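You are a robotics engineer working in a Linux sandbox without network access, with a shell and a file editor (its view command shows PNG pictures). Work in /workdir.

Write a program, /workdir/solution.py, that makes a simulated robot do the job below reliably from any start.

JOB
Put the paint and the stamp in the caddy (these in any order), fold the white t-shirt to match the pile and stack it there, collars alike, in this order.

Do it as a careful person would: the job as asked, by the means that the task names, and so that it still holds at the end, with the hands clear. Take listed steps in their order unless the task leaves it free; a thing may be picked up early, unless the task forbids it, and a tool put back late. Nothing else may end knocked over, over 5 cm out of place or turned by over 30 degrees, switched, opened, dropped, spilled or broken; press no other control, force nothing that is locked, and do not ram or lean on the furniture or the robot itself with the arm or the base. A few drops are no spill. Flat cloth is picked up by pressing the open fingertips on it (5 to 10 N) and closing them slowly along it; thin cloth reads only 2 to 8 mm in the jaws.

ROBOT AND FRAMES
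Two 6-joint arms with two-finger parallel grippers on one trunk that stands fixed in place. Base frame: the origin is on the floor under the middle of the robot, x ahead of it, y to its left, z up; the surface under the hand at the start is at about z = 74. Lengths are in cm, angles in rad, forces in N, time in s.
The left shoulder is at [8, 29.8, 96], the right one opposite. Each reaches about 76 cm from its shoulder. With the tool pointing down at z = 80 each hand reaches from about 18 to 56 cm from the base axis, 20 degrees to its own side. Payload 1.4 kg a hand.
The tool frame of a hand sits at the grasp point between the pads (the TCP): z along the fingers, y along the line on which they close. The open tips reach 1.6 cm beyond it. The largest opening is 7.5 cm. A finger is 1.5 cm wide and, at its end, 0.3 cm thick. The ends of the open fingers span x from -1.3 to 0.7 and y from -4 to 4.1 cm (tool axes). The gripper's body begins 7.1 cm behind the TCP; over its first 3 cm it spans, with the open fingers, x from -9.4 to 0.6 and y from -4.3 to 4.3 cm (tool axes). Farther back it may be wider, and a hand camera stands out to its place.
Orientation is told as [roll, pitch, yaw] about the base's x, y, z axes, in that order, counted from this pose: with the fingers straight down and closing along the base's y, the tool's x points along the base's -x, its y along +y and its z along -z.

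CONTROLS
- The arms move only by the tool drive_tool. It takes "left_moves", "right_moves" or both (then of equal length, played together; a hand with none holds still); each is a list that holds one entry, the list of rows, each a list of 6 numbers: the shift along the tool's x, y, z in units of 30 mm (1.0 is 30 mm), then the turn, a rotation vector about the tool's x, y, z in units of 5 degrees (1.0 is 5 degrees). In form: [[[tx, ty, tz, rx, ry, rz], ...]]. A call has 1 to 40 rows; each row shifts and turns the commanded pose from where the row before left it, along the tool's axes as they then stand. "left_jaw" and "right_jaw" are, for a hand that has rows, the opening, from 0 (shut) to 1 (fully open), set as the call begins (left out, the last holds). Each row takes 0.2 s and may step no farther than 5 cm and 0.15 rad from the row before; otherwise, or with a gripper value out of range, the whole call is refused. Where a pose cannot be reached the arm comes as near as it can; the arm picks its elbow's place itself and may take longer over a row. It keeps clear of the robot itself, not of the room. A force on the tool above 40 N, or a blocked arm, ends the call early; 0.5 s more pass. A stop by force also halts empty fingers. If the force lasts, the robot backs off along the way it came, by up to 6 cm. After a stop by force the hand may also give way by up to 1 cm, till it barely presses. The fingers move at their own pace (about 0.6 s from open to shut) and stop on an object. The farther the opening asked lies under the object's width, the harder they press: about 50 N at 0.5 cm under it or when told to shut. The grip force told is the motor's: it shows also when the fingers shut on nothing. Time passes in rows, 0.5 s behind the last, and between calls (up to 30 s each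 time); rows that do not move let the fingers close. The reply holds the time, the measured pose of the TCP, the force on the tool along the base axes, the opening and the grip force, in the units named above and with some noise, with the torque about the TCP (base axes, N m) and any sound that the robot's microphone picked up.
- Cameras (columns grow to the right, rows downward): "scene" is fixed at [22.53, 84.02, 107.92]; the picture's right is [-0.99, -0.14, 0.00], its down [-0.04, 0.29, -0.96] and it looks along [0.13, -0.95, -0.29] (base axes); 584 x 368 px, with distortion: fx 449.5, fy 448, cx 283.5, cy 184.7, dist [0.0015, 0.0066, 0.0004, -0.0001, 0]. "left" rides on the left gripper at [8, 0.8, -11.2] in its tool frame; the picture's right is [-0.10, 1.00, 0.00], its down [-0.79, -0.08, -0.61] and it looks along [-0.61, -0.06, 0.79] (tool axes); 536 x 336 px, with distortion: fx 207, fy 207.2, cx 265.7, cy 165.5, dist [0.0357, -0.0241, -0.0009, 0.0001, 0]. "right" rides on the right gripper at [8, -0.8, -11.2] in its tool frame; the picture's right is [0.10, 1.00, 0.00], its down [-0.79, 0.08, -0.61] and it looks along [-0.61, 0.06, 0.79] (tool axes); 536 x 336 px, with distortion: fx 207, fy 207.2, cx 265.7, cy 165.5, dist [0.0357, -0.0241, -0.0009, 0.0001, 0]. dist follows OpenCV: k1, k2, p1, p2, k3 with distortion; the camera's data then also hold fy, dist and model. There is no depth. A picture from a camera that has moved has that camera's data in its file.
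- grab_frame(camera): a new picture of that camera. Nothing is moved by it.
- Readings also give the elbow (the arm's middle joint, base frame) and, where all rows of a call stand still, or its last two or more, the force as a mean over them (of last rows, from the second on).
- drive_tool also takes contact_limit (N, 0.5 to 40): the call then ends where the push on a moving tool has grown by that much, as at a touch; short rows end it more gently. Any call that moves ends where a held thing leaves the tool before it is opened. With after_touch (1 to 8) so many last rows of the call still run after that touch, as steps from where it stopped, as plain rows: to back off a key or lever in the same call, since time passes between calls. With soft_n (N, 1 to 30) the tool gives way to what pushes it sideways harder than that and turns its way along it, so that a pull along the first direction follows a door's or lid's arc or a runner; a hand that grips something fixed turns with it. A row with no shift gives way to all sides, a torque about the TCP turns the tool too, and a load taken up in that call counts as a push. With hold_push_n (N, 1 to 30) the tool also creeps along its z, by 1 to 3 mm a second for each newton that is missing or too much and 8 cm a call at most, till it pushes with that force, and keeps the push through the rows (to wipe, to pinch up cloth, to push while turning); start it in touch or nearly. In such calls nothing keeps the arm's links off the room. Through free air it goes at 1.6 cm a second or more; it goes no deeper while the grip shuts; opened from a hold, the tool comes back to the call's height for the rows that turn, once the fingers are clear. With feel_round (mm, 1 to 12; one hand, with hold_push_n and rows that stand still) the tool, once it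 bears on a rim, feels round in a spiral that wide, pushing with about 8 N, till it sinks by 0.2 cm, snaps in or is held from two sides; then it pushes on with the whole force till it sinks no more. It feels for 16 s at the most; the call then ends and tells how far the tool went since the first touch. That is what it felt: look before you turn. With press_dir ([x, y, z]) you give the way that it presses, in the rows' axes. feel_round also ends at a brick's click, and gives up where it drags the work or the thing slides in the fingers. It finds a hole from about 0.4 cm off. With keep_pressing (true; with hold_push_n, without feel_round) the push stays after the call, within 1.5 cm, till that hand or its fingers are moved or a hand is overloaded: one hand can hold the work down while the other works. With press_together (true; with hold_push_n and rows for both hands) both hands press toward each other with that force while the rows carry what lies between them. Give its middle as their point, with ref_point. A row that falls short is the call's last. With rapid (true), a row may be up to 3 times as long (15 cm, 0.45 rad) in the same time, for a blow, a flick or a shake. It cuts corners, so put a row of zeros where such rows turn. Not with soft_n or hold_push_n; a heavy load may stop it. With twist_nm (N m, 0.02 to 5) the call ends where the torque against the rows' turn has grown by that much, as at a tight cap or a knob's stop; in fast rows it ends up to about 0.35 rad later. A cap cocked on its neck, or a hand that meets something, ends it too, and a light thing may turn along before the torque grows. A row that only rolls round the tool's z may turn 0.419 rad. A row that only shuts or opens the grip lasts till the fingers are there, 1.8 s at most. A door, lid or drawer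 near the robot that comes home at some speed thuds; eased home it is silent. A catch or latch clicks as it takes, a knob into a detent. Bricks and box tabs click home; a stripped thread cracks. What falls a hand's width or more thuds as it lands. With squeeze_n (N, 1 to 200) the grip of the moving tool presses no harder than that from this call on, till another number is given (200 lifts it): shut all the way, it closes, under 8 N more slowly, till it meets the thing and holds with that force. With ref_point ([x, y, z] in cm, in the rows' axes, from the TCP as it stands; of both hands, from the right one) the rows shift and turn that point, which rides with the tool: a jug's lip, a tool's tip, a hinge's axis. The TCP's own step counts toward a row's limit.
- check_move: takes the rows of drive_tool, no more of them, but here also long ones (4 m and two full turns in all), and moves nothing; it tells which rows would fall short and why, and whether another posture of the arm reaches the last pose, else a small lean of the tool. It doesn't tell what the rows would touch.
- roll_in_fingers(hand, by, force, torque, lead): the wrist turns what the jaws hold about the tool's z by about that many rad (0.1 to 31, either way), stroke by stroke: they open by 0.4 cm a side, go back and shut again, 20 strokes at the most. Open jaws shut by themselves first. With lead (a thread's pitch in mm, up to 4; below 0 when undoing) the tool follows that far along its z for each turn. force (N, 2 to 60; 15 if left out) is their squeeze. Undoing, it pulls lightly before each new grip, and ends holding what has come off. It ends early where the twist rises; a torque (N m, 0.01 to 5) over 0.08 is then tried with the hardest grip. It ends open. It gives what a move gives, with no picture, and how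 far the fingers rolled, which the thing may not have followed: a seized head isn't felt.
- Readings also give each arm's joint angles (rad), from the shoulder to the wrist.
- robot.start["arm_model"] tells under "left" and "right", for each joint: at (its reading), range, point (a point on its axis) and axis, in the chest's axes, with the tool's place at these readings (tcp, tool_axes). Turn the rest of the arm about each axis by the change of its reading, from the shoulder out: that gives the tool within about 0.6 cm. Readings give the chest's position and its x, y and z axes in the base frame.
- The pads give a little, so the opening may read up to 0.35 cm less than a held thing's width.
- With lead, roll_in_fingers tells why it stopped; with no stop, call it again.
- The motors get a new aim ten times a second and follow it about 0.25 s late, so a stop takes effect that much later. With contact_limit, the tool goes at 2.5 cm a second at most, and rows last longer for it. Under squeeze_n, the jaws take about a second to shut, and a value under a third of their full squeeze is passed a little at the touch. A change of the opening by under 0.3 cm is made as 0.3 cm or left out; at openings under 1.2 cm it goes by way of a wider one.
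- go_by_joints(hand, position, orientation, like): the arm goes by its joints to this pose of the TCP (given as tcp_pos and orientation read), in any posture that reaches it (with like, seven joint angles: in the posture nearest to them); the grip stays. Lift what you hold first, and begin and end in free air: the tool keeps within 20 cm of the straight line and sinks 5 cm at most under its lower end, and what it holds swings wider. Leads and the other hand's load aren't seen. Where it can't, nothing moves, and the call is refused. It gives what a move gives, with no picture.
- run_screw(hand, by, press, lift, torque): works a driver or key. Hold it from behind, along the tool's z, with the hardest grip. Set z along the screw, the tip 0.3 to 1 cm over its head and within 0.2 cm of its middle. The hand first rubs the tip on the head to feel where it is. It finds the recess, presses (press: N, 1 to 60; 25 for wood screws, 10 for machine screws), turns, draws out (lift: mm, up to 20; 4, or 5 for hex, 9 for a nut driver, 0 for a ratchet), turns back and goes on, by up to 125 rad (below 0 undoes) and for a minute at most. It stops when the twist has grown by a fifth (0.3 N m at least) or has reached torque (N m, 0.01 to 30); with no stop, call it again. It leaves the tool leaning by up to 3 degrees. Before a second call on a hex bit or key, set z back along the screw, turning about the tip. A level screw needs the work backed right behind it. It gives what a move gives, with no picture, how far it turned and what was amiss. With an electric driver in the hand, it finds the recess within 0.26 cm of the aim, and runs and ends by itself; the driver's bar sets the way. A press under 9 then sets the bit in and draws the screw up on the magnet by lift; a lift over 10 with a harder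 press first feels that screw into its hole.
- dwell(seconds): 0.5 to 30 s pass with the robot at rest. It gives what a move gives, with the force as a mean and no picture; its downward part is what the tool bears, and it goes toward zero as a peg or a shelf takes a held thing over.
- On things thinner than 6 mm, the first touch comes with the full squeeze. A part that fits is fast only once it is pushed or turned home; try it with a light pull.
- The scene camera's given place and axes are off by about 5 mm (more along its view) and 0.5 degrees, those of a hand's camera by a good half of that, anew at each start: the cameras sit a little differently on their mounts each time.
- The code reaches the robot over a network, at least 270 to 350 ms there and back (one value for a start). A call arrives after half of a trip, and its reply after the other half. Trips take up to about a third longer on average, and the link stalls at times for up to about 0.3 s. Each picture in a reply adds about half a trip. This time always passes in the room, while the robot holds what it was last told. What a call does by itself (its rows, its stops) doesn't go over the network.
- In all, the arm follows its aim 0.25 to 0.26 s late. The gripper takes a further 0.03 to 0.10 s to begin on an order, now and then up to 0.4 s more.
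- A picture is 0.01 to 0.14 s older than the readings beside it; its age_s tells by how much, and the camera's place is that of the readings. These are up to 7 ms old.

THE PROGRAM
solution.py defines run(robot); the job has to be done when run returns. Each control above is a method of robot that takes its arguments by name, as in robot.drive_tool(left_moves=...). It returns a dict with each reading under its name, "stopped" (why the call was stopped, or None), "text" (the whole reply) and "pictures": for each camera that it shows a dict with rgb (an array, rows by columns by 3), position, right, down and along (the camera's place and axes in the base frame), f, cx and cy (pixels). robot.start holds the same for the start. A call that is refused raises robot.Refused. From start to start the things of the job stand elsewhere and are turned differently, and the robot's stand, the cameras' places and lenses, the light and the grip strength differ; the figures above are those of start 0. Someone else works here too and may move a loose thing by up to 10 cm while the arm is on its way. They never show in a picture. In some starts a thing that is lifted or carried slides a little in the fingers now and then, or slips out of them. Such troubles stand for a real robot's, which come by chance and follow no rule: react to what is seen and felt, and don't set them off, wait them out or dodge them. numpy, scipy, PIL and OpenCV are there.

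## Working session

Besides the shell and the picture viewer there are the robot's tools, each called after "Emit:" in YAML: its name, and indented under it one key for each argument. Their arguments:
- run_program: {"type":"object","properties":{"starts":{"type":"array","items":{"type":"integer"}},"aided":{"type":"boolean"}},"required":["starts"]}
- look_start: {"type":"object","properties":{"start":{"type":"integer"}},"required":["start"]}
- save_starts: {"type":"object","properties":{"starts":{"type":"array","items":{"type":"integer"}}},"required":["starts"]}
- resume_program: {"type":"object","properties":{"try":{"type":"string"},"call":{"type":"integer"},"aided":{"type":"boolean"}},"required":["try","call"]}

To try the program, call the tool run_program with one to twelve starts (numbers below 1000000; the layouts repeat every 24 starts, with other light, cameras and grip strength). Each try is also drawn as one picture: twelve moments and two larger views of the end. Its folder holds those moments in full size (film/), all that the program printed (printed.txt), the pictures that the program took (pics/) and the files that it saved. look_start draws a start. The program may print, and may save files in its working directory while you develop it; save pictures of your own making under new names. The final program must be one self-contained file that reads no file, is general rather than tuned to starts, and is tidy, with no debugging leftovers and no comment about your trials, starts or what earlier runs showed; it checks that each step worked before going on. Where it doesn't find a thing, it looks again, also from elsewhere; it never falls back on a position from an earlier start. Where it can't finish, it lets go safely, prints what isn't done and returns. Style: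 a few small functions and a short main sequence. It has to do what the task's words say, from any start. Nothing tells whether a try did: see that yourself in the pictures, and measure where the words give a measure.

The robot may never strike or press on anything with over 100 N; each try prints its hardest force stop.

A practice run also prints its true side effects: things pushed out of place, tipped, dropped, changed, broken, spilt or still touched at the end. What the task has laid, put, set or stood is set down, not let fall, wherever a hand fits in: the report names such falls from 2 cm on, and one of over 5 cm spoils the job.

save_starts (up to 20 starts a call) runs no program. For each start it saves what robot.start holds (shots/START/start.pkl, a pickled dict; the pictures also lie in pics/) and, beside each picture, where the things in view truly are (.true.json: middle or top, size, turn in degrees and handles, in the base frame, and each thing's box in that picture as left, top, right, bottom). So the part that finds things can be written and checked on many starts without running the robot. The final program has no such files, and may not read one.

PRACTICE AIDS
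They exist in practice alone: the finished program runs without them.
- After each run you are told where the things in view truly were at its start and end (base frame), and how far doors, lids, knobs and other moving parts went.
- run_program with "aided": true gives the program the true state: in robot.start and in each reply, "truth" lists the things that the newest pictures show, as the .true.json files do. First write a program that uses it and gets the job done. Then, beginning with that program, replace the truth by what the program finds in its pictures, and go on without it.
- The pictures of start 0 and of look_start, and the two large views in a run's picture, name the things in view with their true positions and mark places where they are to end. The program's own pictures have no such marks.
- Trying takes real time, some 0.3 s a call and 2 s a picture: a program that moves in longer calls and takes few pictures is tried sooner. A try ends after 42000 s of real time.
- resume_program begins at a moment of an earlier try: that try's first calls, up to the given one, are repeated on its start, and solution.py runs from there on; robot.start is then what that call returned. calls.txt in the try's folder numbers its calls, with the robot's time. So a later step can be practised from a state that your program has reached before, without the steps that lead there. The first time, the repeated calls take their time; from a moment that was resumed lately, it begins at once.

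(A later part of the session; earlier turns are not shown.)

```bash
cd /workdir/dev; cat p7_cloth.py p8_shirt.py
```

```text
# ---------------------------------------------------------------- handling cloth

STIFFNESS = np.array([9000.0, 9000.0, 3000.0])


def tips_at(xy, height, R):
    """The pose that has the lowest point of the shut fingertips at a height over a place."""
    return at(xy, height + 0.8 * abs(R[2, 0])) - R @ [-0.3, 0, TIP], R


def tips(rig, hand):
    p, R = rig.pose(hand)
    return p + R @ [-0.3, 0, TIP] - (TABLE + 0.8 * abs(R[2, 0])) * UP


def ground(rig, xy):
    """The height of what lies under a place: the pile or the table."""
    return PILE.height * (np.abs(rig.things[PILE].site.local(xy)) < [11.3, 9.3]).all()


def pressed(hand, pose, force):
    """The aim at which the soft joints push straight down with a force at a read pose."""
    q = joints(hand, *pose)[0]
    links, R = chain(hand, q)
    levers = (pose[0] - links[:3])[:, :2] @ way(q[0])
    bent, bent_axes = chain(hand, q + np.r_[0, force * levers / STIFFNESS, 0, 0])
    return pose[0] + bent[-1] - links[-1], bent_axes @ R.T @ pose[1]


def pinch_options(rig, hand, xy, yaw, leeway):
    """Cost and pose of pinches with level fingertips at a yaw or, less gladly, its opposite, give or take a leeway."""
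    options = []
    for off, back in product(np.linspace(-leeway, leeway, 1 + 2 * int(leeway / 0.24)), (0, np.pi)):
        twist = abs(wrap(yaw + back + off - azimuth(hand, xy)))
        options += [(0.01 * twist + 0.04 * (back + abs(off) + abs(tilt - 0.3)),
                     tips_at(xy, ground(rig, xy) + 2, attitude(yaw + back + off, tilt)))
                    for tilt in np.arange(-0.48, 0.85, 0.12) if twist < 2.2]
    return options


def plan_corners(rig, corners):
    """For each hand's corner (place, heading) the place and tool axes of the best pinch; and the room that they leave."""
    poses, room = choose(rig, {h: pinch_options(rig, h, xy, easier_yaw(h, xy, xy, yaw, 0)[0], 1.0)
                               for h, (xy, yaw) in corners.items()}, 4.0)
    return {h: (xy, poses[h][1]) for h, (xy, yaw) in corners.items()}, room


def plan_line(rig, places, goals, yaw):
    """The same for a line with a place for each hand, with the wrists set for carrying it to goals."""
    turned = bearing_of(goals) - bearing_of(places)
    poses, room = choose(rig, {h: pinch_options(rig, h, xy, easier_yaw(h, xy, goals[h], yaw, turned)[0], 0.3)
                               for h, xy in places.items()}, 4.5)
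    return {h: (xy, poses[h][1]) for h, xy in places.items()}, room


def bearing_of(places):
    """The heading of the line from the right hand's place to the left one's, counted from straight across."""
    line = places["left"] - places["right"]
    return np.arctan2(-line[..., 0], line[..., 1])


def easier_yaw(hand, start, end, yaw, turned):
    """Of a yaw and its opposite, the one that twists a wrist less on a way along which it is turned; and how much."""
    change = turned - azimuth(hand, end) + azimuth(hand, start)
    midway = wrap(2 * (yaw - azimuth(hand, start)) + change) / 2
    return azimuth(hand, start) + midway - change / 2, abs(midway) + abs(change) / 2


def expect(rig, places, within):
    for hand, place in places.items():
        if np.linalg.norm(tips(rig, hand) - place) > within:
            raise Missed(f"the {hand} hand fell short")


def press_on(rig, spots, width, force=6.0):
    """Set open fingertips down; spots hold a place and tool axes for each hand."""
    def poses(height):
        return {h: tips_at(xy, ground(rig, xy) + height, R) for h, (xy, R) in spots.items()}

    idle = {h: parked(h) for h in HANDS if h not in spots and not holding(rig, h)}
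    rig.travel(poses(3.5) | idle, jaws={h: width for h in spots})
    expect(rig, {h: [*xy, ground(rig, xy) + 3.5] for h, (xy, R) in spots.items()}, 2.5)
    rig.move({h: [pose] for h, pose in poses(2).items()}, step=2.5)
    touch = {h: rig.as_read(h, pose) for h, pose in poses(0).items()}
    rig.drive({h: [between(rig.aim[h], p, 0.5), p] + [pressed(h, p, force * k / 3) for k in (1, 2, 3)]
               for h, p in touch.items()}, pressing=True)


def pinch(rig, spots, width=3.5):
    """Press open fingertips on cloth, shut them and lift a little; a hand that comes up empty presses again, harder."""
    for force in (6.0, 9.0):
        press_on(rig, spots, width, force)
        rig.grip({h: 0 for h in spots}, rows=1, **squeeze())
        rig.move({h: [tips_at(xy, ground(rig, xy) + 2.5, R)] for h, (xy, R) in spots.items()}, step=1.2,
                 jaws={h: 0 for h in spots})
        spots = {h: spot for h, spot in spots.items() if not holding(rig, h)}
        if not spots:
            return
    raise Missed("a pinch is empty")


def holding(rig, hand):
    return 0.05 < rig.opening(hand) < 2.0


def span(rig):
    return np.linalg.norm(tips(rig, "left") - tips(rig, "right"))


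def twist_of(hand, pose):
    """How far a tool is turned about its own axis from its arm's heading."""
    across = perp(way(azimuth(hand, pose[0]))) @ (pose[1] @ DOWN)[:2]
    return float(np.arctan2(across[0], across[1]))


def carrying_options(hand, point, twist, lean):
    """Cost and pose of ways to have the fingertips at a point (x, y, height), leaning outward as wished."""
    bearing = azimuth(hand, point)
    return [(0.03 * abs(tilt - lean) + 0.15 * abs(roll),
             tips_at(point, point[2], turn(np.r_[way(bearing), 0] * roll) @ attitude(bearing + twist, tilt, bearing)))
            for tilt in np.arange(-0.6, 1.9, 0.1) for roll in (0, -0.3, 0.3)]


def sweep(rig, paths, yaws=None, lean=0.3, step=3.5, within=5.0, **options):
    """Carry what the hands hold along paths of (x, y, height), in step, turning them to some yaws on the way."""
    paths = {h: np.vstack([tips(rig, h), path]) for h, path in paths.items()}
    lengths = np.max([np.linalg.norm(np.diff(path, axis=0), axis=1) for path in paths.values()], 0)
    marks = np.r_[0, np.cumsum(lengths)]
    first = {h: twist_of(h, rig.pose(h)) for h in paths}
    last = {h: np.clip(wrap(yaws[h] - azimuth(h, paths[h][-1])) if yaws else first[h], -1.8, 1.8) for h in paths}
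    stops = []
    for s in np.concatenate([np.linspace(a, b, 2 + int((b - a) / 12))[1:] for a, b in zip(marks, marks[1:])]):
        poses, room = choose(rig, {h: carrying_options(h, [np.interp(s, marks, c) for c in path.T],
                                                       first[h] + s / marks[-1] * (last[h] - first[h]), lean)
                                   for h, path in paths.items()}, 2.0)
        stops.append(poses)
        if room < 0.03: log('   stop', room, len(poses) > 1 and apart(poses), *[p[0] for p in poses.values()]) #DEV
    rig.move({h: [poses[h] for poses in stops] for h in paths}, step=step, swing=0.14, **options)
    expect(rig, {h: path[-1] for h, path in paths.items()}, within)
    if not all(holding(rig, h) for h in paths):
        raise Missed("the cloth has slipped out")


def lay(rig, site, half, path, yaws=None, **options):
    """Carry the line of cloth between the hands till it lies across a site, and along a path of (ahead, height) there."""
    now = {h: tips(rig, h) for h in HANDS}
    first, turned = bearing_of(now), bearing_of(site.ends(0, half)) - bearing_of(now)
    start, goal = (now["left"] + now["right"]) / 2, np.r_[site(path[0][0], 0), path[0][1]]
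    stops = []
    for share in np.linspace(0, 1, 2 + int(max(abs(turned) / 0.4, np.linalg.norm(goal - start) / 15)))[1:]:
        middle = start + [share, share, share ** 0.5 if goal[2] > start[2] else share] * (goal - start)
        width = span(rig) / 2 + share ** 0.5 * (abs(half) - span(rig) / 2)
        stops.append((Site(middle[:2], first + share * turned).ends(0, width), middle[2]))
    stops += [(site.ends(ahead, half), height) for ahead, height in path[1:]]
    yaws = yaws or {h: twist_of(h, rig.pose(h)) + azimuth(h, now[h]) + turned for h in HANDS}
    sweep(rig, {h: [(*places[h], height) for places, height in stops] for h in HANDS}, yaws, pressing=True, **options)


def let_go(rig, hands, width=3.5):
    rig.grip({h: width for h in hands}, rows=1, squeeze_n=200)
    rig.move({h: [raised(h, rig.pose(h), min(rig.pose(h)[0][2] + rise, TABLE + 50)) for rise in (2, 8)] for h in hands})


# ---------------------------------------------------------------- seeing the shirt

class Sight:
    """The shirt from above."""

    def __init__(self, rig, views, near, height=0.5):
        self.views, self.grid = views, Grid(np.array(near[:2]) - 42, np.array(near[:2]) + 42, 0.25)
        self.hues, self.seen = from_above(views, self.grid, height)
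        self.on_table = rig.table.grid.value(rig.table.inside, self.grid.xy) > 0.3
        cloth = white(self.hues) & (self.seen > 0) & self.on_table
        plain = largest(self.grid.closed(self.grid.opened(cloth, 0.5), 0.75))
        dotted = self.grid.opened(self.grid.closed(cloth & convex(plain), 1.25), 1.0)
        self.mask = ndimage.binary_fill_holes(largest(plain | dotted))
        self.cells = self.grid.xy[self.mask]
        self.area = len(self.cells) * self.grid.cell ** 2
        self.middle = self.cells.mean(0) if self.area else np.array(near[:2])

    def blind_spot(self):
        """The middle of the largest patch on or beside the shirt that no picture shows well."""
        blind = (self.grid.distance(self.mask) < 2) & (self.seen < 0.011) & self.on_table & (self.grid.xy[..., 0] > 18)
        blind = largest(blind)
        return self.grid.xy[blind].mean(0) if blind.sum() * self.grid.cell ** 2 > 3 else None

    def hull(self):
        return cv2.approxPolyDP(cv2.convexHull(self.cells.astype(np.float32)), 1.8, True)[:, 0].astype(float)

    def corner(self, direction, inset=1.9):
        """Where to pinch the corner that sticks out farthest in a direction, and the heading in which it points."""
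        if not self.area:
            raise Missed("no cloth where it was expected")
        far = self.cells @ direction
        tip = self.cells[(far > far.max() - 0.3) & (np.linalg.norm(self.cells - self.cells[np.argmax(far)], axis=1) < 3)].mean(0)
        outward = unit(tip - self.cells[np.linalg.norm(self.cells - tip, axis=1) < 4.5].mean(0))
        return tip - inset * outward, heading(outward)

    def sharpness(self, xy, radius=5.0):
        """The share of the surroundings of a place that isn't cloth."""
        return 1 - (np.linalg.norm(self.cells - xy, axis=1) < radius).sum() * (self.grid.cell / radius) ** 2 / np.pi

    def emblem(self):
        """The middle of the print on the chest; None if it doesn't show."""
        spots = printed(self.grid, self.hues, self.mask)
        return spots.mean(0) if len(spots) * self.grid.cell ** 2 > 5 else None

    def extent(self, site, aside):
        """From where to where ahead the shirt reaches, along a line that runs to the side of a site."""
        ahead, beside = site.local(self.cells).T
        ahead = ahead[abs(beside - aside) < 0.6]
        return (ahead.min(), ahead.max()) if len(ahead) else (0.0, 0.0)

    def sides(self, site, levels):
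        """The same across a site, at some distances ahead."""
        return np.array([self.extent(Site(site.origin, site.angle + np.pi / 2), -ahead) for ahead in levels])


def see_shirt(rig, near, height=0.5):
    """Take pictures until the whole shirt has been seen."""
    views, spot = [], near
    for twist in (0.0, 0.0, 0.7, -0.7, 0.0, 1.2, -1.2):
        hand = nearer(spot)
        pose = vantage(rig, hand, spot, 36, twist)
        if pose is not None:
            rig.travel({hand: pose, other(hand): parked(other(hand))}, jaws={hand: 7.5})
            views.append(rig.look(hand))
        sight = Sight(rig, views, near, height)
        spot = sight.blind_spot()
        if spot is None:
            break
    return sight


def find_shirt(rig):
    """See the shirt where it was left, or else look for it all over the table."""
    for _ in range(3):
        near, sight = rig.shirt, see_shirt(rig, rig.shirt)
        rig.shirt = sight.middle if sight.area > 120 else largest_white(rig, tour(rig)).mean(0)
        if sight.area > 120 and np.linalg.norm(sight.middle - near) < 16:
            return sight
    raise Failed("the shirt was not found")


def largest_white(rig, views):
    """The places of the table that the largest white thing covers."""
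    grid = rig.table.grid
    hues, seen = from_above(views, grid, 2)
    cells = grid.xy[largest(grid.opened(white(hues) & (seen > 0) & (rig.table.inside > 1), 1.5))]
    if not len(cells):
        raise Failed("the shirt was not found")
    return cells


def body_of(sight):
    """The likeliest frame at the middle of the hem that faces the collar, and its flaw: under 1 if the shirt lies open."""
    hull, levels, found = sight.hull(), np.arange(7, 20, 2.0), [(None, np.inf)]
    for site in [Site((a + b) / 2, heading(perp(b - a))) for a, b in zip(hull, np.roll(hull, -1, 0)) if np.linalg.norm(b - a) > 16]:
        for _ in range(3):
            site = Site(site(np.median([sight.extent(site, b)[0] for b in range(-9, 10, 3)]), 0), site.angle)
            slope, offset = np.polyfit(levels, sight.sides(site, levels).mean(1), 1)
            site = Site(site(0, offset), site.angle + np.arctan(slope))
        widths, sleeves = np.diff(sight.sides(site, levels)), np.abs(sight.sides(site, range(22, 44))).max(0)
        hems, tops = np.transpose([sight.extent(site, b) for b in (-8, -4, 0, 4, 8)])
        found.append((site, max(np.abs(widths - 31).max() / 2.5, np.ptp(hems) / 2.5, (31.5 - tops.min()) / 2.5, (20 - sleeves.min()) / 3)))
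    return min(found, key=lambda option: option[1])


def loose_corners(sight):
    """For a shirt that lies folded once: the corner that is likely a sleeve, the apex, and 1 if the first is the left one
    as seen from the hem, else -1.  None for a heap."""
    hull = sight.hull()
    a, b = max(zip(hull, np.roll(hull, -1, 0)), key=lambda side: np.linalg.norm(side[1] - side[0]))
    base = Site((a + b) / 2, heading(perp(b - a)))
    tops, ends = ({side: sight.corner(unit(side * base.aside + lead * base.ahead)) for side in (1, -1)} for lead in (1.7, 0.25))
    hem = max(ends, key=lambda side: base.local(tops[side][0])[0] + 10 * sight.sharpness(ends[side][0], 14))
    if np.linalg.norm(b - a) > 34 and base.local(tops[hem][0])[0] > 14 and np.linalg.norm(tops[hem][0] - ends[-hem][0]) > 20:
        return ends[-hem], tops[hem], -hem
    return None
```

```bash
cd /workdir/dev; cat p9_plan.py pa_move.py
```

```text
# ---------------------------------------------------------------- choosing where to work

def off_shelf(xy):
    x, y = xy[..., 0] - 16, abs(xy[..., 1]) - 43.5
    return np.hypot(np.maximum(x, 0), np.maximum(y, 0)) + np.minimum(np.maximum(x, y), 0)


class Space:
    """By how many cm places on the table are free, or within the reach of a hand."""

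    def __init__(self, rig, without=(), also=()):
        self.grid, self.inside = rig.table.grid, rig.table.inside
        posts = [p for name, p in rig.obstacles.items() if name not in without] + [thing.posts() for thing in also]
        posts = np.vstack([np.zeros(4)] + posts)
        distance, nearest = cKDTree(posts[:, :2]).query(self.grid.xy)
        self.clear = self.grid.distance(distance - posts[nearest, 2] < 2) + 2
        self.open = np.minimum.reduce([self.inside, self.clear - 1, off_shelf(self.grid.xy) - 2])

    def free(self, xy):
        return self.grid.value(self.open + 30, xy) - 30

    def reach(self, hand, xy, height=0.0, yaw=None):
        """For fingertips at a height; a pinch whose yaw is set can't lean as far outward."""
        radius, farthest = np.linalg.norm(xy - BASE[hand][:2], axis=-1), np.interp(height, [0, 8, 45, 60], [64, 72, 71, 61])
        if yaw is not None:
            farthest = np.minimum(farthest, 55 + 18 * abs(np.cos(yaw - azimuth(hand, xy))))
        margins = [farthest - radius, radius - 18, off_shelf(xy) - 7]
        return np.minimum.reduce(margins + [self.grid.value(self.clear, xy) - 5] * (height < 12))

    def both(self, places, height=0.0, yaw=None):
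        """For both hands at once, whose arms, seen from above, have to stay apart."""
        left, right = ([BASE[h][:2] + share * (places[h] - BASE[h][:2]) for share in (0.4, 0.6, 0.8, 1)] for h in HANDS)
        return np.min([np.linalg.norm(a - b, axis=-1) - 8 for a in left for b in right]
                      + [20 * (2.0 - abs(bearing_of(places)))] + [self.reach(h, places[h], height, yaw) for h in HANDS], 0)

    def ranked(self, margins, angles=np.arange(36) * np.pi / 18, cost=lambda sites: 0, count=1):
        """The sites that leave the widest margins, and how tight each is."""
        x, y, angle = np.meshgrid(np.arange(10, 78, 2.0), np.arange(-74, 62, 2.0), angles)
        sites = Site(np.column_stack([x.ravel(), y.ravel()]), angle.ravel())
        tight = tightness(margins(sites)).sum(0) + cost(sites)
        order = np.argsort(tight)[:count]
        return sites[order], tight[order]

    def best(self, *arguments, **options):
        sites, tight = self.ranked(*arguments, **options)
        return sites[0], tight[0]


def tightness(margins):
    """Near 0 for a wide margin, over 1 for one that is missing."""
    return np.exp(-np.clip(margins, -60, 60) / 2.5)


def route(space, thing, goal):
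    """A thing at seven places on its way to a goal; the way keeps clear of everything else, with a bend at the fourth."""
    stops, posts = np.vstack([goal.xy, space.grid.xy[::4, ::4].reshape(-1, 2)]), thing.posts()
    costs = 0.02 * np.linalg.norm(stops - goal.xy, axis=1)
    for end in (thing.xy, goal.xy):
        places = end + np.linspace(0, 1, 9)[:, None, None] * (stops - end)
        overlap = (posts[:, 2] - space.free(places[..., None, :] + posts[:, :2] - thing.xy)).max(-1)
        costs = costs + np.linalg.norm(stops - end, axis=1) * (1 + 0.5 * np.maximum(overlap, 0).mean(0))
    bend = stops[np.argmin(costs)]
    places = np.vstack([np.linspace(thing.xy, bend, 4), np.linspace(bend, goal.xy, 4)[1:]])
    gone = np.cumsum(np.r_[0, np.linalg.norm(np.diff(places, axis=0), axis=1) + 1e-6])
    return [Thing(thing.kind, [*xy, thing.yaw + s / gone[-1] * wrap(goal.yaw - thing.yaw)]) for xy, s in zip(places, gone)]


TRAIL = 36.0


def trail_site(rig, hand):
    """Where one hand can draw the hanging shirt out along the table, and the other pinch its tail."""
    space, picker = Space(rig), other(hand)
    return space.best(lambda s: [space.reach(hand, s(0, 0), 56), space.reach(hand, s(TRAIL, 0), 20)]
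                      + [space.both({hand: s(TRAIL, 0), picker: s(a, 0)}, 20) - 6 for a in (4, 12)]
                      + [space.reach(picker, s(a, 0)) - 3 for a in (2, 12)]
                      + [space.free(s(a, b)) for a, b in ((-3, 0), (10, 10), (10, -10), (TRAIL, 8), (TRAIL, -8))])[0]


class Drape:
    """A way to lay cloth out behind the line between the hands.

    Its outline is given as (ahead, half width), the next pinches as (ahead, aside) for both hands, all from that line.
    A side is 1 if the left hand is on the left of the way that the hands go, else -1.
    """

    def __init__(self, width, outline, pinches=(), yaw=None, path=None, widest=58):
        self.width, self.widest, self.pinches, self.yaw, self.length = width, widest, pinches, yaw, -outline[0][0]
        self.path = path or [(-self.length - 6, self.length + 4), (4 - self.length, self.length - 6), (-5, 3), (0, 1)]
        self.rows = [[(a, b) for b in np.linspace(-1, 1, 7) * np.interp(a, *np.transpose(outline))]
                     for a in np.linspace(-self.length, 0, 6)]

    def covers(self, site):
        return [site(*point) for row in self.rows for point in row]

    def margins(self, space, s, side):
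        yaw, start = None if self.yaw is None else s.angle + self.yaw, [(self.path[0][0], b) for b in (-12, -4, 4, 12)]
        return ([space.both(s.ends(a, side * self.width / 2), height) for a, height in (self.path[0], (0, 0))]
                + [np.min([space.free(s(*point)) for point in row], 0) for row in self.rows + [start]]
                + [space.both({h: s(a, side * b) for h, (a, b) in zip(HANDS, pair)}, 0, yaw) for pair in self.pinches])

    def place(self, space, cost=lambda sites, side: 0):
        """The best site, how tight it is, and the side."""
        return min(((*space.best(lambda s: self.margins(space, s, side), cost=lambda s: cost(s, side)), side) for side in (1, -1)),
                   key=lambda option: option[1])


CREASE = 21.7
BY_DIAGONAL = Drape(49, [(-31, 13), (-15, 20), (0, 26)], [((0, 25), (-30, -12)), ((-30, 12), (0, -25))])
BY_SLEEVES = Drape(46, [(-34, 16), (-20, 16), (-9, 21), (0, 24)], [((-12, 14), (-12, -14))], np.pi / 2)
BY_HEM = Drape(29, [(-42, 8), (-36, 23), (-28, 22), (-14, 16), (0, 16)], [((-32, 20), (-32, -20))])
# By a hem corner and the sleeve above it, for each hand that may hold the sleeve.
BY_SIDE = {h: Drape(36, [(-38, 15), (-30, 20), (0, 20)], list(permutations([(0, 17 * k), (-38, 11 * k)]))) for h, k in zip(HANDS, (1, -1))}
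# Slack, so that each hand can reach the corner that the other one held.
TO_SWAP = Drape(37, [(-24, 15), (0, 20)], [((0, -18), (0, 18))], path=[(-20, 38), (-22, 20), (-5, 3), (0, 1)], widest=38)
# A steep landing would tuck the hem under.
BY_MIDDLE = Drape(29, [(-21, 16), (-12, 22), (-3, 20), (0, 17)], path=[(-33, 23.5), (-24, 18), (-6, 3.5), (0, 1)])

# The last fold: the hands hold the halved shirt along a line beside its middle, and go (outward, height) over the pile.
FOLD_LINE = 8.0
ZIGZAG = [(2.0, 33), (-19.5, 10), (-11.5, 8), (-4, 3), (0, 1)]


class Stacking:
    """How the shirt gets on the pile: on which side it is held (1: its left), and which hand has the collar end (1: left)."""

    def __init__(self, side, collar):
        self.side, self.collar, self.half = side, collar, -10.0 * side * collar

    def rim(self, pile):
        """The frame, facing outward, of the line on the pile at which the hands end."""
        return Site(pile(0.3, 6.7 * self.side), pile.angle + self.side * np.pi / 2)

    def line(self, crease):
        """The places of the hands on a shirt that was halved at a site."""
        return {h: crease(-11 - 10 * k * self.collar, -FOLD_LINE * self.side) for h, k in zip(HANDS, (1, -1))}

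    def piles(self, space, home):
        """Places near its home at which both hands get over the pile, and how tight they are."""
        def margins(s):
            return ([space.both(self.rim(s).ends(a, self.half), PILE.height + z) for a, z in (ZIGZAG[0], ZIGZAG[1], ZIGZAG[-1])]
                    + [space.free(s(a, b)) + 1 for a in (-11, 11) for b in (-9, 9)] + [space.reach("right", s.origin) - 4])

        return space.ranked(margins, [home.yaw], lambda s: 0.1 * np.linalg.norm(s.origin - home.xy, axis=1), 120)

    def creases(self, space, side, angle, pile):
        """The same for halving a shirt whose collar points at an angle, so that the hands can take it on to the pile."""
        def margins(s):
            line, goals = self.line(s), self.rim(pile).ends(0, self.half)
            twists = [easier_yaw(h, line[h], goals[h], s.angle + np.pi / 2, bearing_of(goals) - bearing_of(line))[1] for h in HANDS]
            return BY_MIDDLE.margins(space, s, side) + [space.both(line, 0, s.angle + np.pi / 2), 10 * (2.3 - np.maximum(*twists))]

        return space.ranked(margins, cost=lambda s: sum(wrap(s.angle + np.pi - a) ** 2 for a in (angle, pile.angle)), count=1500)

    def place(self, rig, side, angle):
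        """Choose both, so that the pile doesn't meet the halved shirt on its way; return how tight that is."""
        home = rig.things[PILE]
        piles, for_pile = self.piles(Space(rig, without=["pile"]), home)
        creases, for_shirt = self.creases(Space(rig), -side, angle, piles[0])
        cloth = home.site.local(np.array(BY_MIDDLE.covers(creases)))
        gaps = [np.min([np.maximum(abs(cloth[..., 0] - a) - 11.5, abs(cloth[..., 1] - b) - 9.5) for a, b in (goal, 0.7 * goal)], (0, 1))
                for goal in home.site.local(piles.origin)]
        tight = for_pile[:, None] + for_shirt + 2 * tightness(gaps)
        i, j = np.unravel_index(np.argmin(tight), tight.shape)
        self.pile, self.crease = Thing(PILE, [*piles.origin[i], home.yaw]), creases[j]
        self.dev = np.round([for_pile[i], for_shirt[j], gaps[i][j], i, j], 1) #DEV
        return tight[i, j]


def plan_opening(rig):
    """Where to lay the shirt by its sleeves, with its collar about as on the pile; how tight that is, and the side."""
    return BY_SLEEVES.place(Space(rig), lambda s, side: wrap(s.angle - rig.things[PILE].yaw) ** 2)


def plan_stacking(rig, side, angle):
    """The best way to the pile for a shirt that was laid open with a side and its collar at an angle; how tight it is."""
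    plans = [Stacking(*signs) for signs in product((1, -1), repeat=2)]
    return min(((plan, plan.place(rig, side, angle)) for plan in plans), key=lambda option: option[1])


def workplace(rig):
    """How tight the whole folding is as things stand, and the places on the table that it takes up."""
    cuffs, for_opening, side = plan_opening(rig)
    plan, for_stacking = plan_stacking(rig, side, cuffs.angle)
    tight, used = for_opening + for_stacking, BY_SLEEVES.covers(cuffs) + BY_MIDDLE.covers(plan.crease)
    used += [post[:2] for pile in route(Space(rig, without=["pile"]), rig.things[PILE], plan.pile) for post in pile.posts()]
    rig.dev2 = [cuffs, side, plan, for_opening] #DEV
    for drape in (BY_DIAGONAL, TO_SWAP):
        site, more, _ = drape.place(Space(rig))
        tight, used = tight + more, used + drape.covers(site)
        rig.dev2 += [site, more] #DEV
    return tight, used


# ---------------------------------------------------------------- moving the caddy and the pile aside, and back

LOAD = ("caddy", "stamp", "paint")


def parking(rig):
    """A place to which one hand can slide the caddy out of the way of the folding; where it stands, if that is as good."""
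    caddy, space = rig.things[CADDY], Space(rig, without=LOAD)
    options = [(workplace(rig)[0] - 1, caddy)]
    with rig.ignoring(*LOAD):
        tight, used = workplace(rig)
    for hand in HANDS:
        site, more = space.best(lambda s: [cKDTree(used).query(s.origin)[0] - 13, space.free(s.origin) - 7, space.reach(hand, s.origin) - 6],
                                [0.0], lambda s: 0.03 * np.linalg.norm(s.origin - caddy.xy, axis=1))
        goal = Thing(CADDY, [*site.origin, caddy.yaw + azimuth(hand, site.origin) - azimuth(hand, caddy.xy)])
        with rig.minding(rig.heap, 6):
            options.append((tight + more + 200 * max(0.02 - plan_caddy(rig, goal)[0], 0), goal))
    log('parking', [(round(t, 1), c.xy) for t, c in options]) #DEV
    return min(options, key=lambda option: option[0])[1]


def plan_slide(rig, thing, goal, holds, height, width, moving):
    """The room, the hand and the poses of the best way to slide a thing to a goal, by one of some holds (ahead, aside, yaw)."""
    way_there, plans = route(Space(rig, without=moving), thing, goal), []
    for hand, (ahead, aside, yaw), tilt in product(HANDS, holds, np.arange(-0.1, 0.85, 0.1)):
        poses = [tips_at(t.site(ahead, aside), height, attitude(t.yaw + yaw, tilt)) for t in way_there]
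        with rig.ignoring(*moving):
            room = min(rig.room(hand, pose, width) for pose in poses[1:] + [(p + 3 * UP, R) for p, R in poses[::6]])
        with rig.ignoring(thing.kind.name):
            room_at_start = rig.room(hand, poses[0], width)
        effort = 0.02 * (abs(tilt - 0.2) + abs(twist_of(hand, poses[3])) + 0.3 * abs(ahead))
        plans.append((3 * min(room, 0.1) + min(room_at_start, 0.05) - effort, room, hand, poses))
    log('plan_slide', *[(round(p[0], 2), round(p[1], 2), p[2], p[3][0][0], p[3][0][1][:, 2], p[3][3][0], p[3][-1][0]) for p in [max(plans, key=lambda plan: plan[0])]]) #DEV
    return max(plans, key=lambda plan: plan[0])[1:]


def plan_caddy(rig, goal):
    return plan_slide(rig, rig.things[CADDY], goal, list(product((-1.5, 0, 1.5), (-4.15, 4.15), (0, np.pi))), 1.8, 2.6, LOAD)


def slide_caddy(rig, goal):
    """Take the caddy by the middle of a long wall and slide it, till it stands at a goal."""
    for _ in range(5):
        if rig.things[CADDY].near(goal, 2.5, 0.25):
            return
        _, hand, poses = plan_caddy(rig, goal)
        p, R = poses[0]
        above = raised(hand, poses[0], p[2] + 10)
        rig.travel({hand: above, other(hand): parked(other(hand))}, jaws={hand: 2.6})
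        rig.settle({hand: above})
        if rig.move({hand: [(p + 3 * UP, R), (p, R)]}, step=1.5):
            rig.grip({hand: 0}, rows=4, squeeze_n=15)
            if holding(rig, hand):
                rig.move({hand: [(q + 0.2 * UP, Q) for q, Q in poses[1:]]}, step=1.5, swing=0.06)
        rig.grip({hand: 2.6}, squeeze_n=200)
        p, R = rig.pose(hand)
        rig.move({hand: [raised(hand, (p, R), p[2] + rise) for rise in (4, 11)]}, step=2)
        see_caddy(rig, goal)
    if not rig.things[CADDY].near(goal, 4.0, 0.4):
        raise Failed("the caddy could not be moved")


def see_caddy(rig, expected):
    """Find the caddy, whose ends look alike, and what is in it."""
    caddy = locate(rig, CADDY, expected.xy)
    rig.note(Thing(CADDY, [*caddy.xy, expected.yaw + wrap(2 * (caddy.yaw - expected.yaw)) / 2]))
    for kind in (STAMP, PAINT):
        locate(rig, kind, caddy.xy)


def drag_pile(rig, goal):
    """Press on the bare pile ahead of its middle and draw it along, till it lies at a goal; tell whether it does."""
    for _ in range(3):
        pile = rig.things[PILE]
        if pile.near(goal, 3.0, np.pi):
            return True
        toward = unit(route(Space(rig, without=["pile"]), pile, goal)[3].xy - pile.xy)
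        lead, beyond = pile.site.local(pile.xy + 3.5 * toward), Thing(PILE, [*(goal.xy + 2.2 * unit(goal.xy - pile.xy)), pile.yaw])
        _, hand, poses = plan_slide(rig, pile, beyond, [(*lead, k * np.pi / 6) for k in range(12)], PILE.height, 0.0, ["pile"])
        press_on(rig, {hand: (pile.site(*lead), poses[0][1])}, 0.0)
        rows = [between(a, b, share) for a, b in zip(poses, poses[1:]) for share in np.linspace(0, 1, 1 + rows_for(a, b, 1.3, 0.1))[1:]]
        rig.drive({hand: [pressed(hand, rig.as_read(hand, pose), 6.0) for pose in rows]}, pressing=True)
        rig.aim[hand] = rig.read(hand)
        let_go(rig, [hand], 0.0)
        see_again(rig, Thing(PILE, [*goal.xy, pile.yaw]))
    return rig.things[PILE].near(goal, 5.0, np.pi)


def strokes(stack, shift, turned):
    """Pushes on the sides of the stack that help to shift and turn it: the side's frame, where to touch it and the stroke."""
    for k in range(4):
        side, (depth, width) = Site(stack.xy, stack.yaw + k * np.pi / 2), (11.0, 9.0)[::(-1) ** k]
        slant = np.clip(wrap(heading(shift) - side.angle), -0.45, 0.45)
        length = min(shift @ way(side.angle + slant), 8.0)
        if length > 0.7:
            lever = np.clip(80 * turned / length, -5, 5)
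            aside = np.clip(-(lever + depth * np.sin(slant)) / np.cos(slant), 3.5 - width, width - 3.5)
            yield side, side(-depth, aside), length * way(side.angle + slant)


def push_stack(rig, stack, shift, turned):
    """One push with shut fingertips low on the stack's side, the fingers leaning away from it; returns the stroke."""
    plans = []
    for side, touch, stroke in strokes(stack, shift, turned):
        for hand, askew, lean in product(HANDS, np.linspace(-1.6, 1.6, 9), (0.3, 0.15, 0.0)):
            R = attitude(side.angle + np.pi + askew, lean + 0.3 * abs(np.sin(askew)), side.angle)
            poses = [tips_at(xy, 0.8, R) for xy in (touch - 4.2 * side.ahead, touch - 1.5 * side.ahead, touch + stroke - 1.0 * side.ahead)]
            with rig.ignoring("pile"):
                room = min(rig.room(hand, pose, 0.0) for pose in poses[::2])
            gain = 1 - np.linalg.norm(shift - stroke) / np.linalg.norm(shift)
            plans.append((gain + 20 * min(room, 0.03) + min(room, 0.1) + 0.3 * lean - 0.02 * abs(askew), hand, poses, stroke))
    _, hand, (start, touch, end), stroke = max(plans, key=lambda plan: plan[0])
    log('push', round(_, 2), hand, touch[0], touch[1][:, 2], 'stroke', stroke, 'shift', shift, 'turn', round(turned, 2)) #DEV
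    rig.travel({hand: raised(hand, start, TABLE + 13), other(hand): parked(other(hand))}, jaws={hand: 0})
    rig.move({hand: [start]}, step=2.5)
    rig.settle({hand: start}, 0.4)
    rig.move({hand: [touch, end]}, step=1.3)
    back = end[0] + start[0] - touch[0], end[1]
    rig.move({hand: [back, raised(hand, back, TABLE + 13)]})
    return stroke


def see_again(rig, expected):
    """Find the pile near where it should have got to; it hasn't turned by as much as an eighth."""
    for twists in ((-0.6, 0.6), (-1.3, 0, 1.3)):
        found = find(look_at(rig, expected.xy, twists), expected.kind, rig.table, expected)
        log('see_again', found and (found.xy, round(np.degrees(found.yaw)), found.misfit), 'TRUE', [(t['centre'], t['yaw'] + 90) for t in rig.robot.truth or [] if 'yellow' in t['name']]) #DEV
        if found and found.misfit < (1.5 if found.kind is STACK else 0.8):
            return rig.note(Thing(found.kind, [*found.xy, expected.yaw + wrap(4 * (found.yaw - expected.yaw)) / 4]))
    found = locate(rig, expected.kind)
    return rig.note(Thing(found.kind, [*found.xy, expected.yaw + wrap(4 * (found.yaw - expected.yaw)) / 4]))


def resting_place(home):
    """The pile's old place, or one so near it that it will do, at which the shirt on it stays off the robot's shelf."""
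    def cost(place):
        room = off_shelf(Thing(STACK, [*home.xy, home.yaw] + place).posts()[:, :2]).min() - 2.6
        return np.linalg.norm(place[:2]) + 10 * abs(place[2]) - 5 * min(room, 0)

    places = [np.r_[r * way(a), yaw] for r in np.arange(0, 3.7, 0.6) for a in np.arange(0, 6.2, 0.3) for yaw in (-0.2, 0, 0.2)]
    return Thing(STACK, [*home.xy, home.yaw] + min(places, key=cost))


def push_home(rig, home):
    """Push the pile, with the shirt on it, back to where it lay."""
    pile, rest, space = rig.things[PILE], resting_place(home), Space(rig, without=["pile"])
    stack = see_again(rig, Thing(STACK, [*pile.xy, pile.yaw]))
    goal = Thing(STACK, [*(rest.xy + stack.xy - pile.xy), rest.yaw + stack.yaw - pile.yaw])
    for _ in range(24):
        if stack.near(goal, min(4.6 - np.linalg.norm(rest.xy - home.xy), 2.5), 0.28):
            return
        bend = route(space, stack, goal)[3].xy
        shift = (bend if np.linalg.norm(bend - stack.xy) > 3 else goal.xy) - stack.xy
        stroke = push_stack(rig, stack, shift, wrap(goal.yaw - stack.yaw))
        stack = see_again(rig, Thing(STACK, [*(stack.xy + stroke), stack.yaw]))
    raise Failed("the pile is not back in its place")
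```

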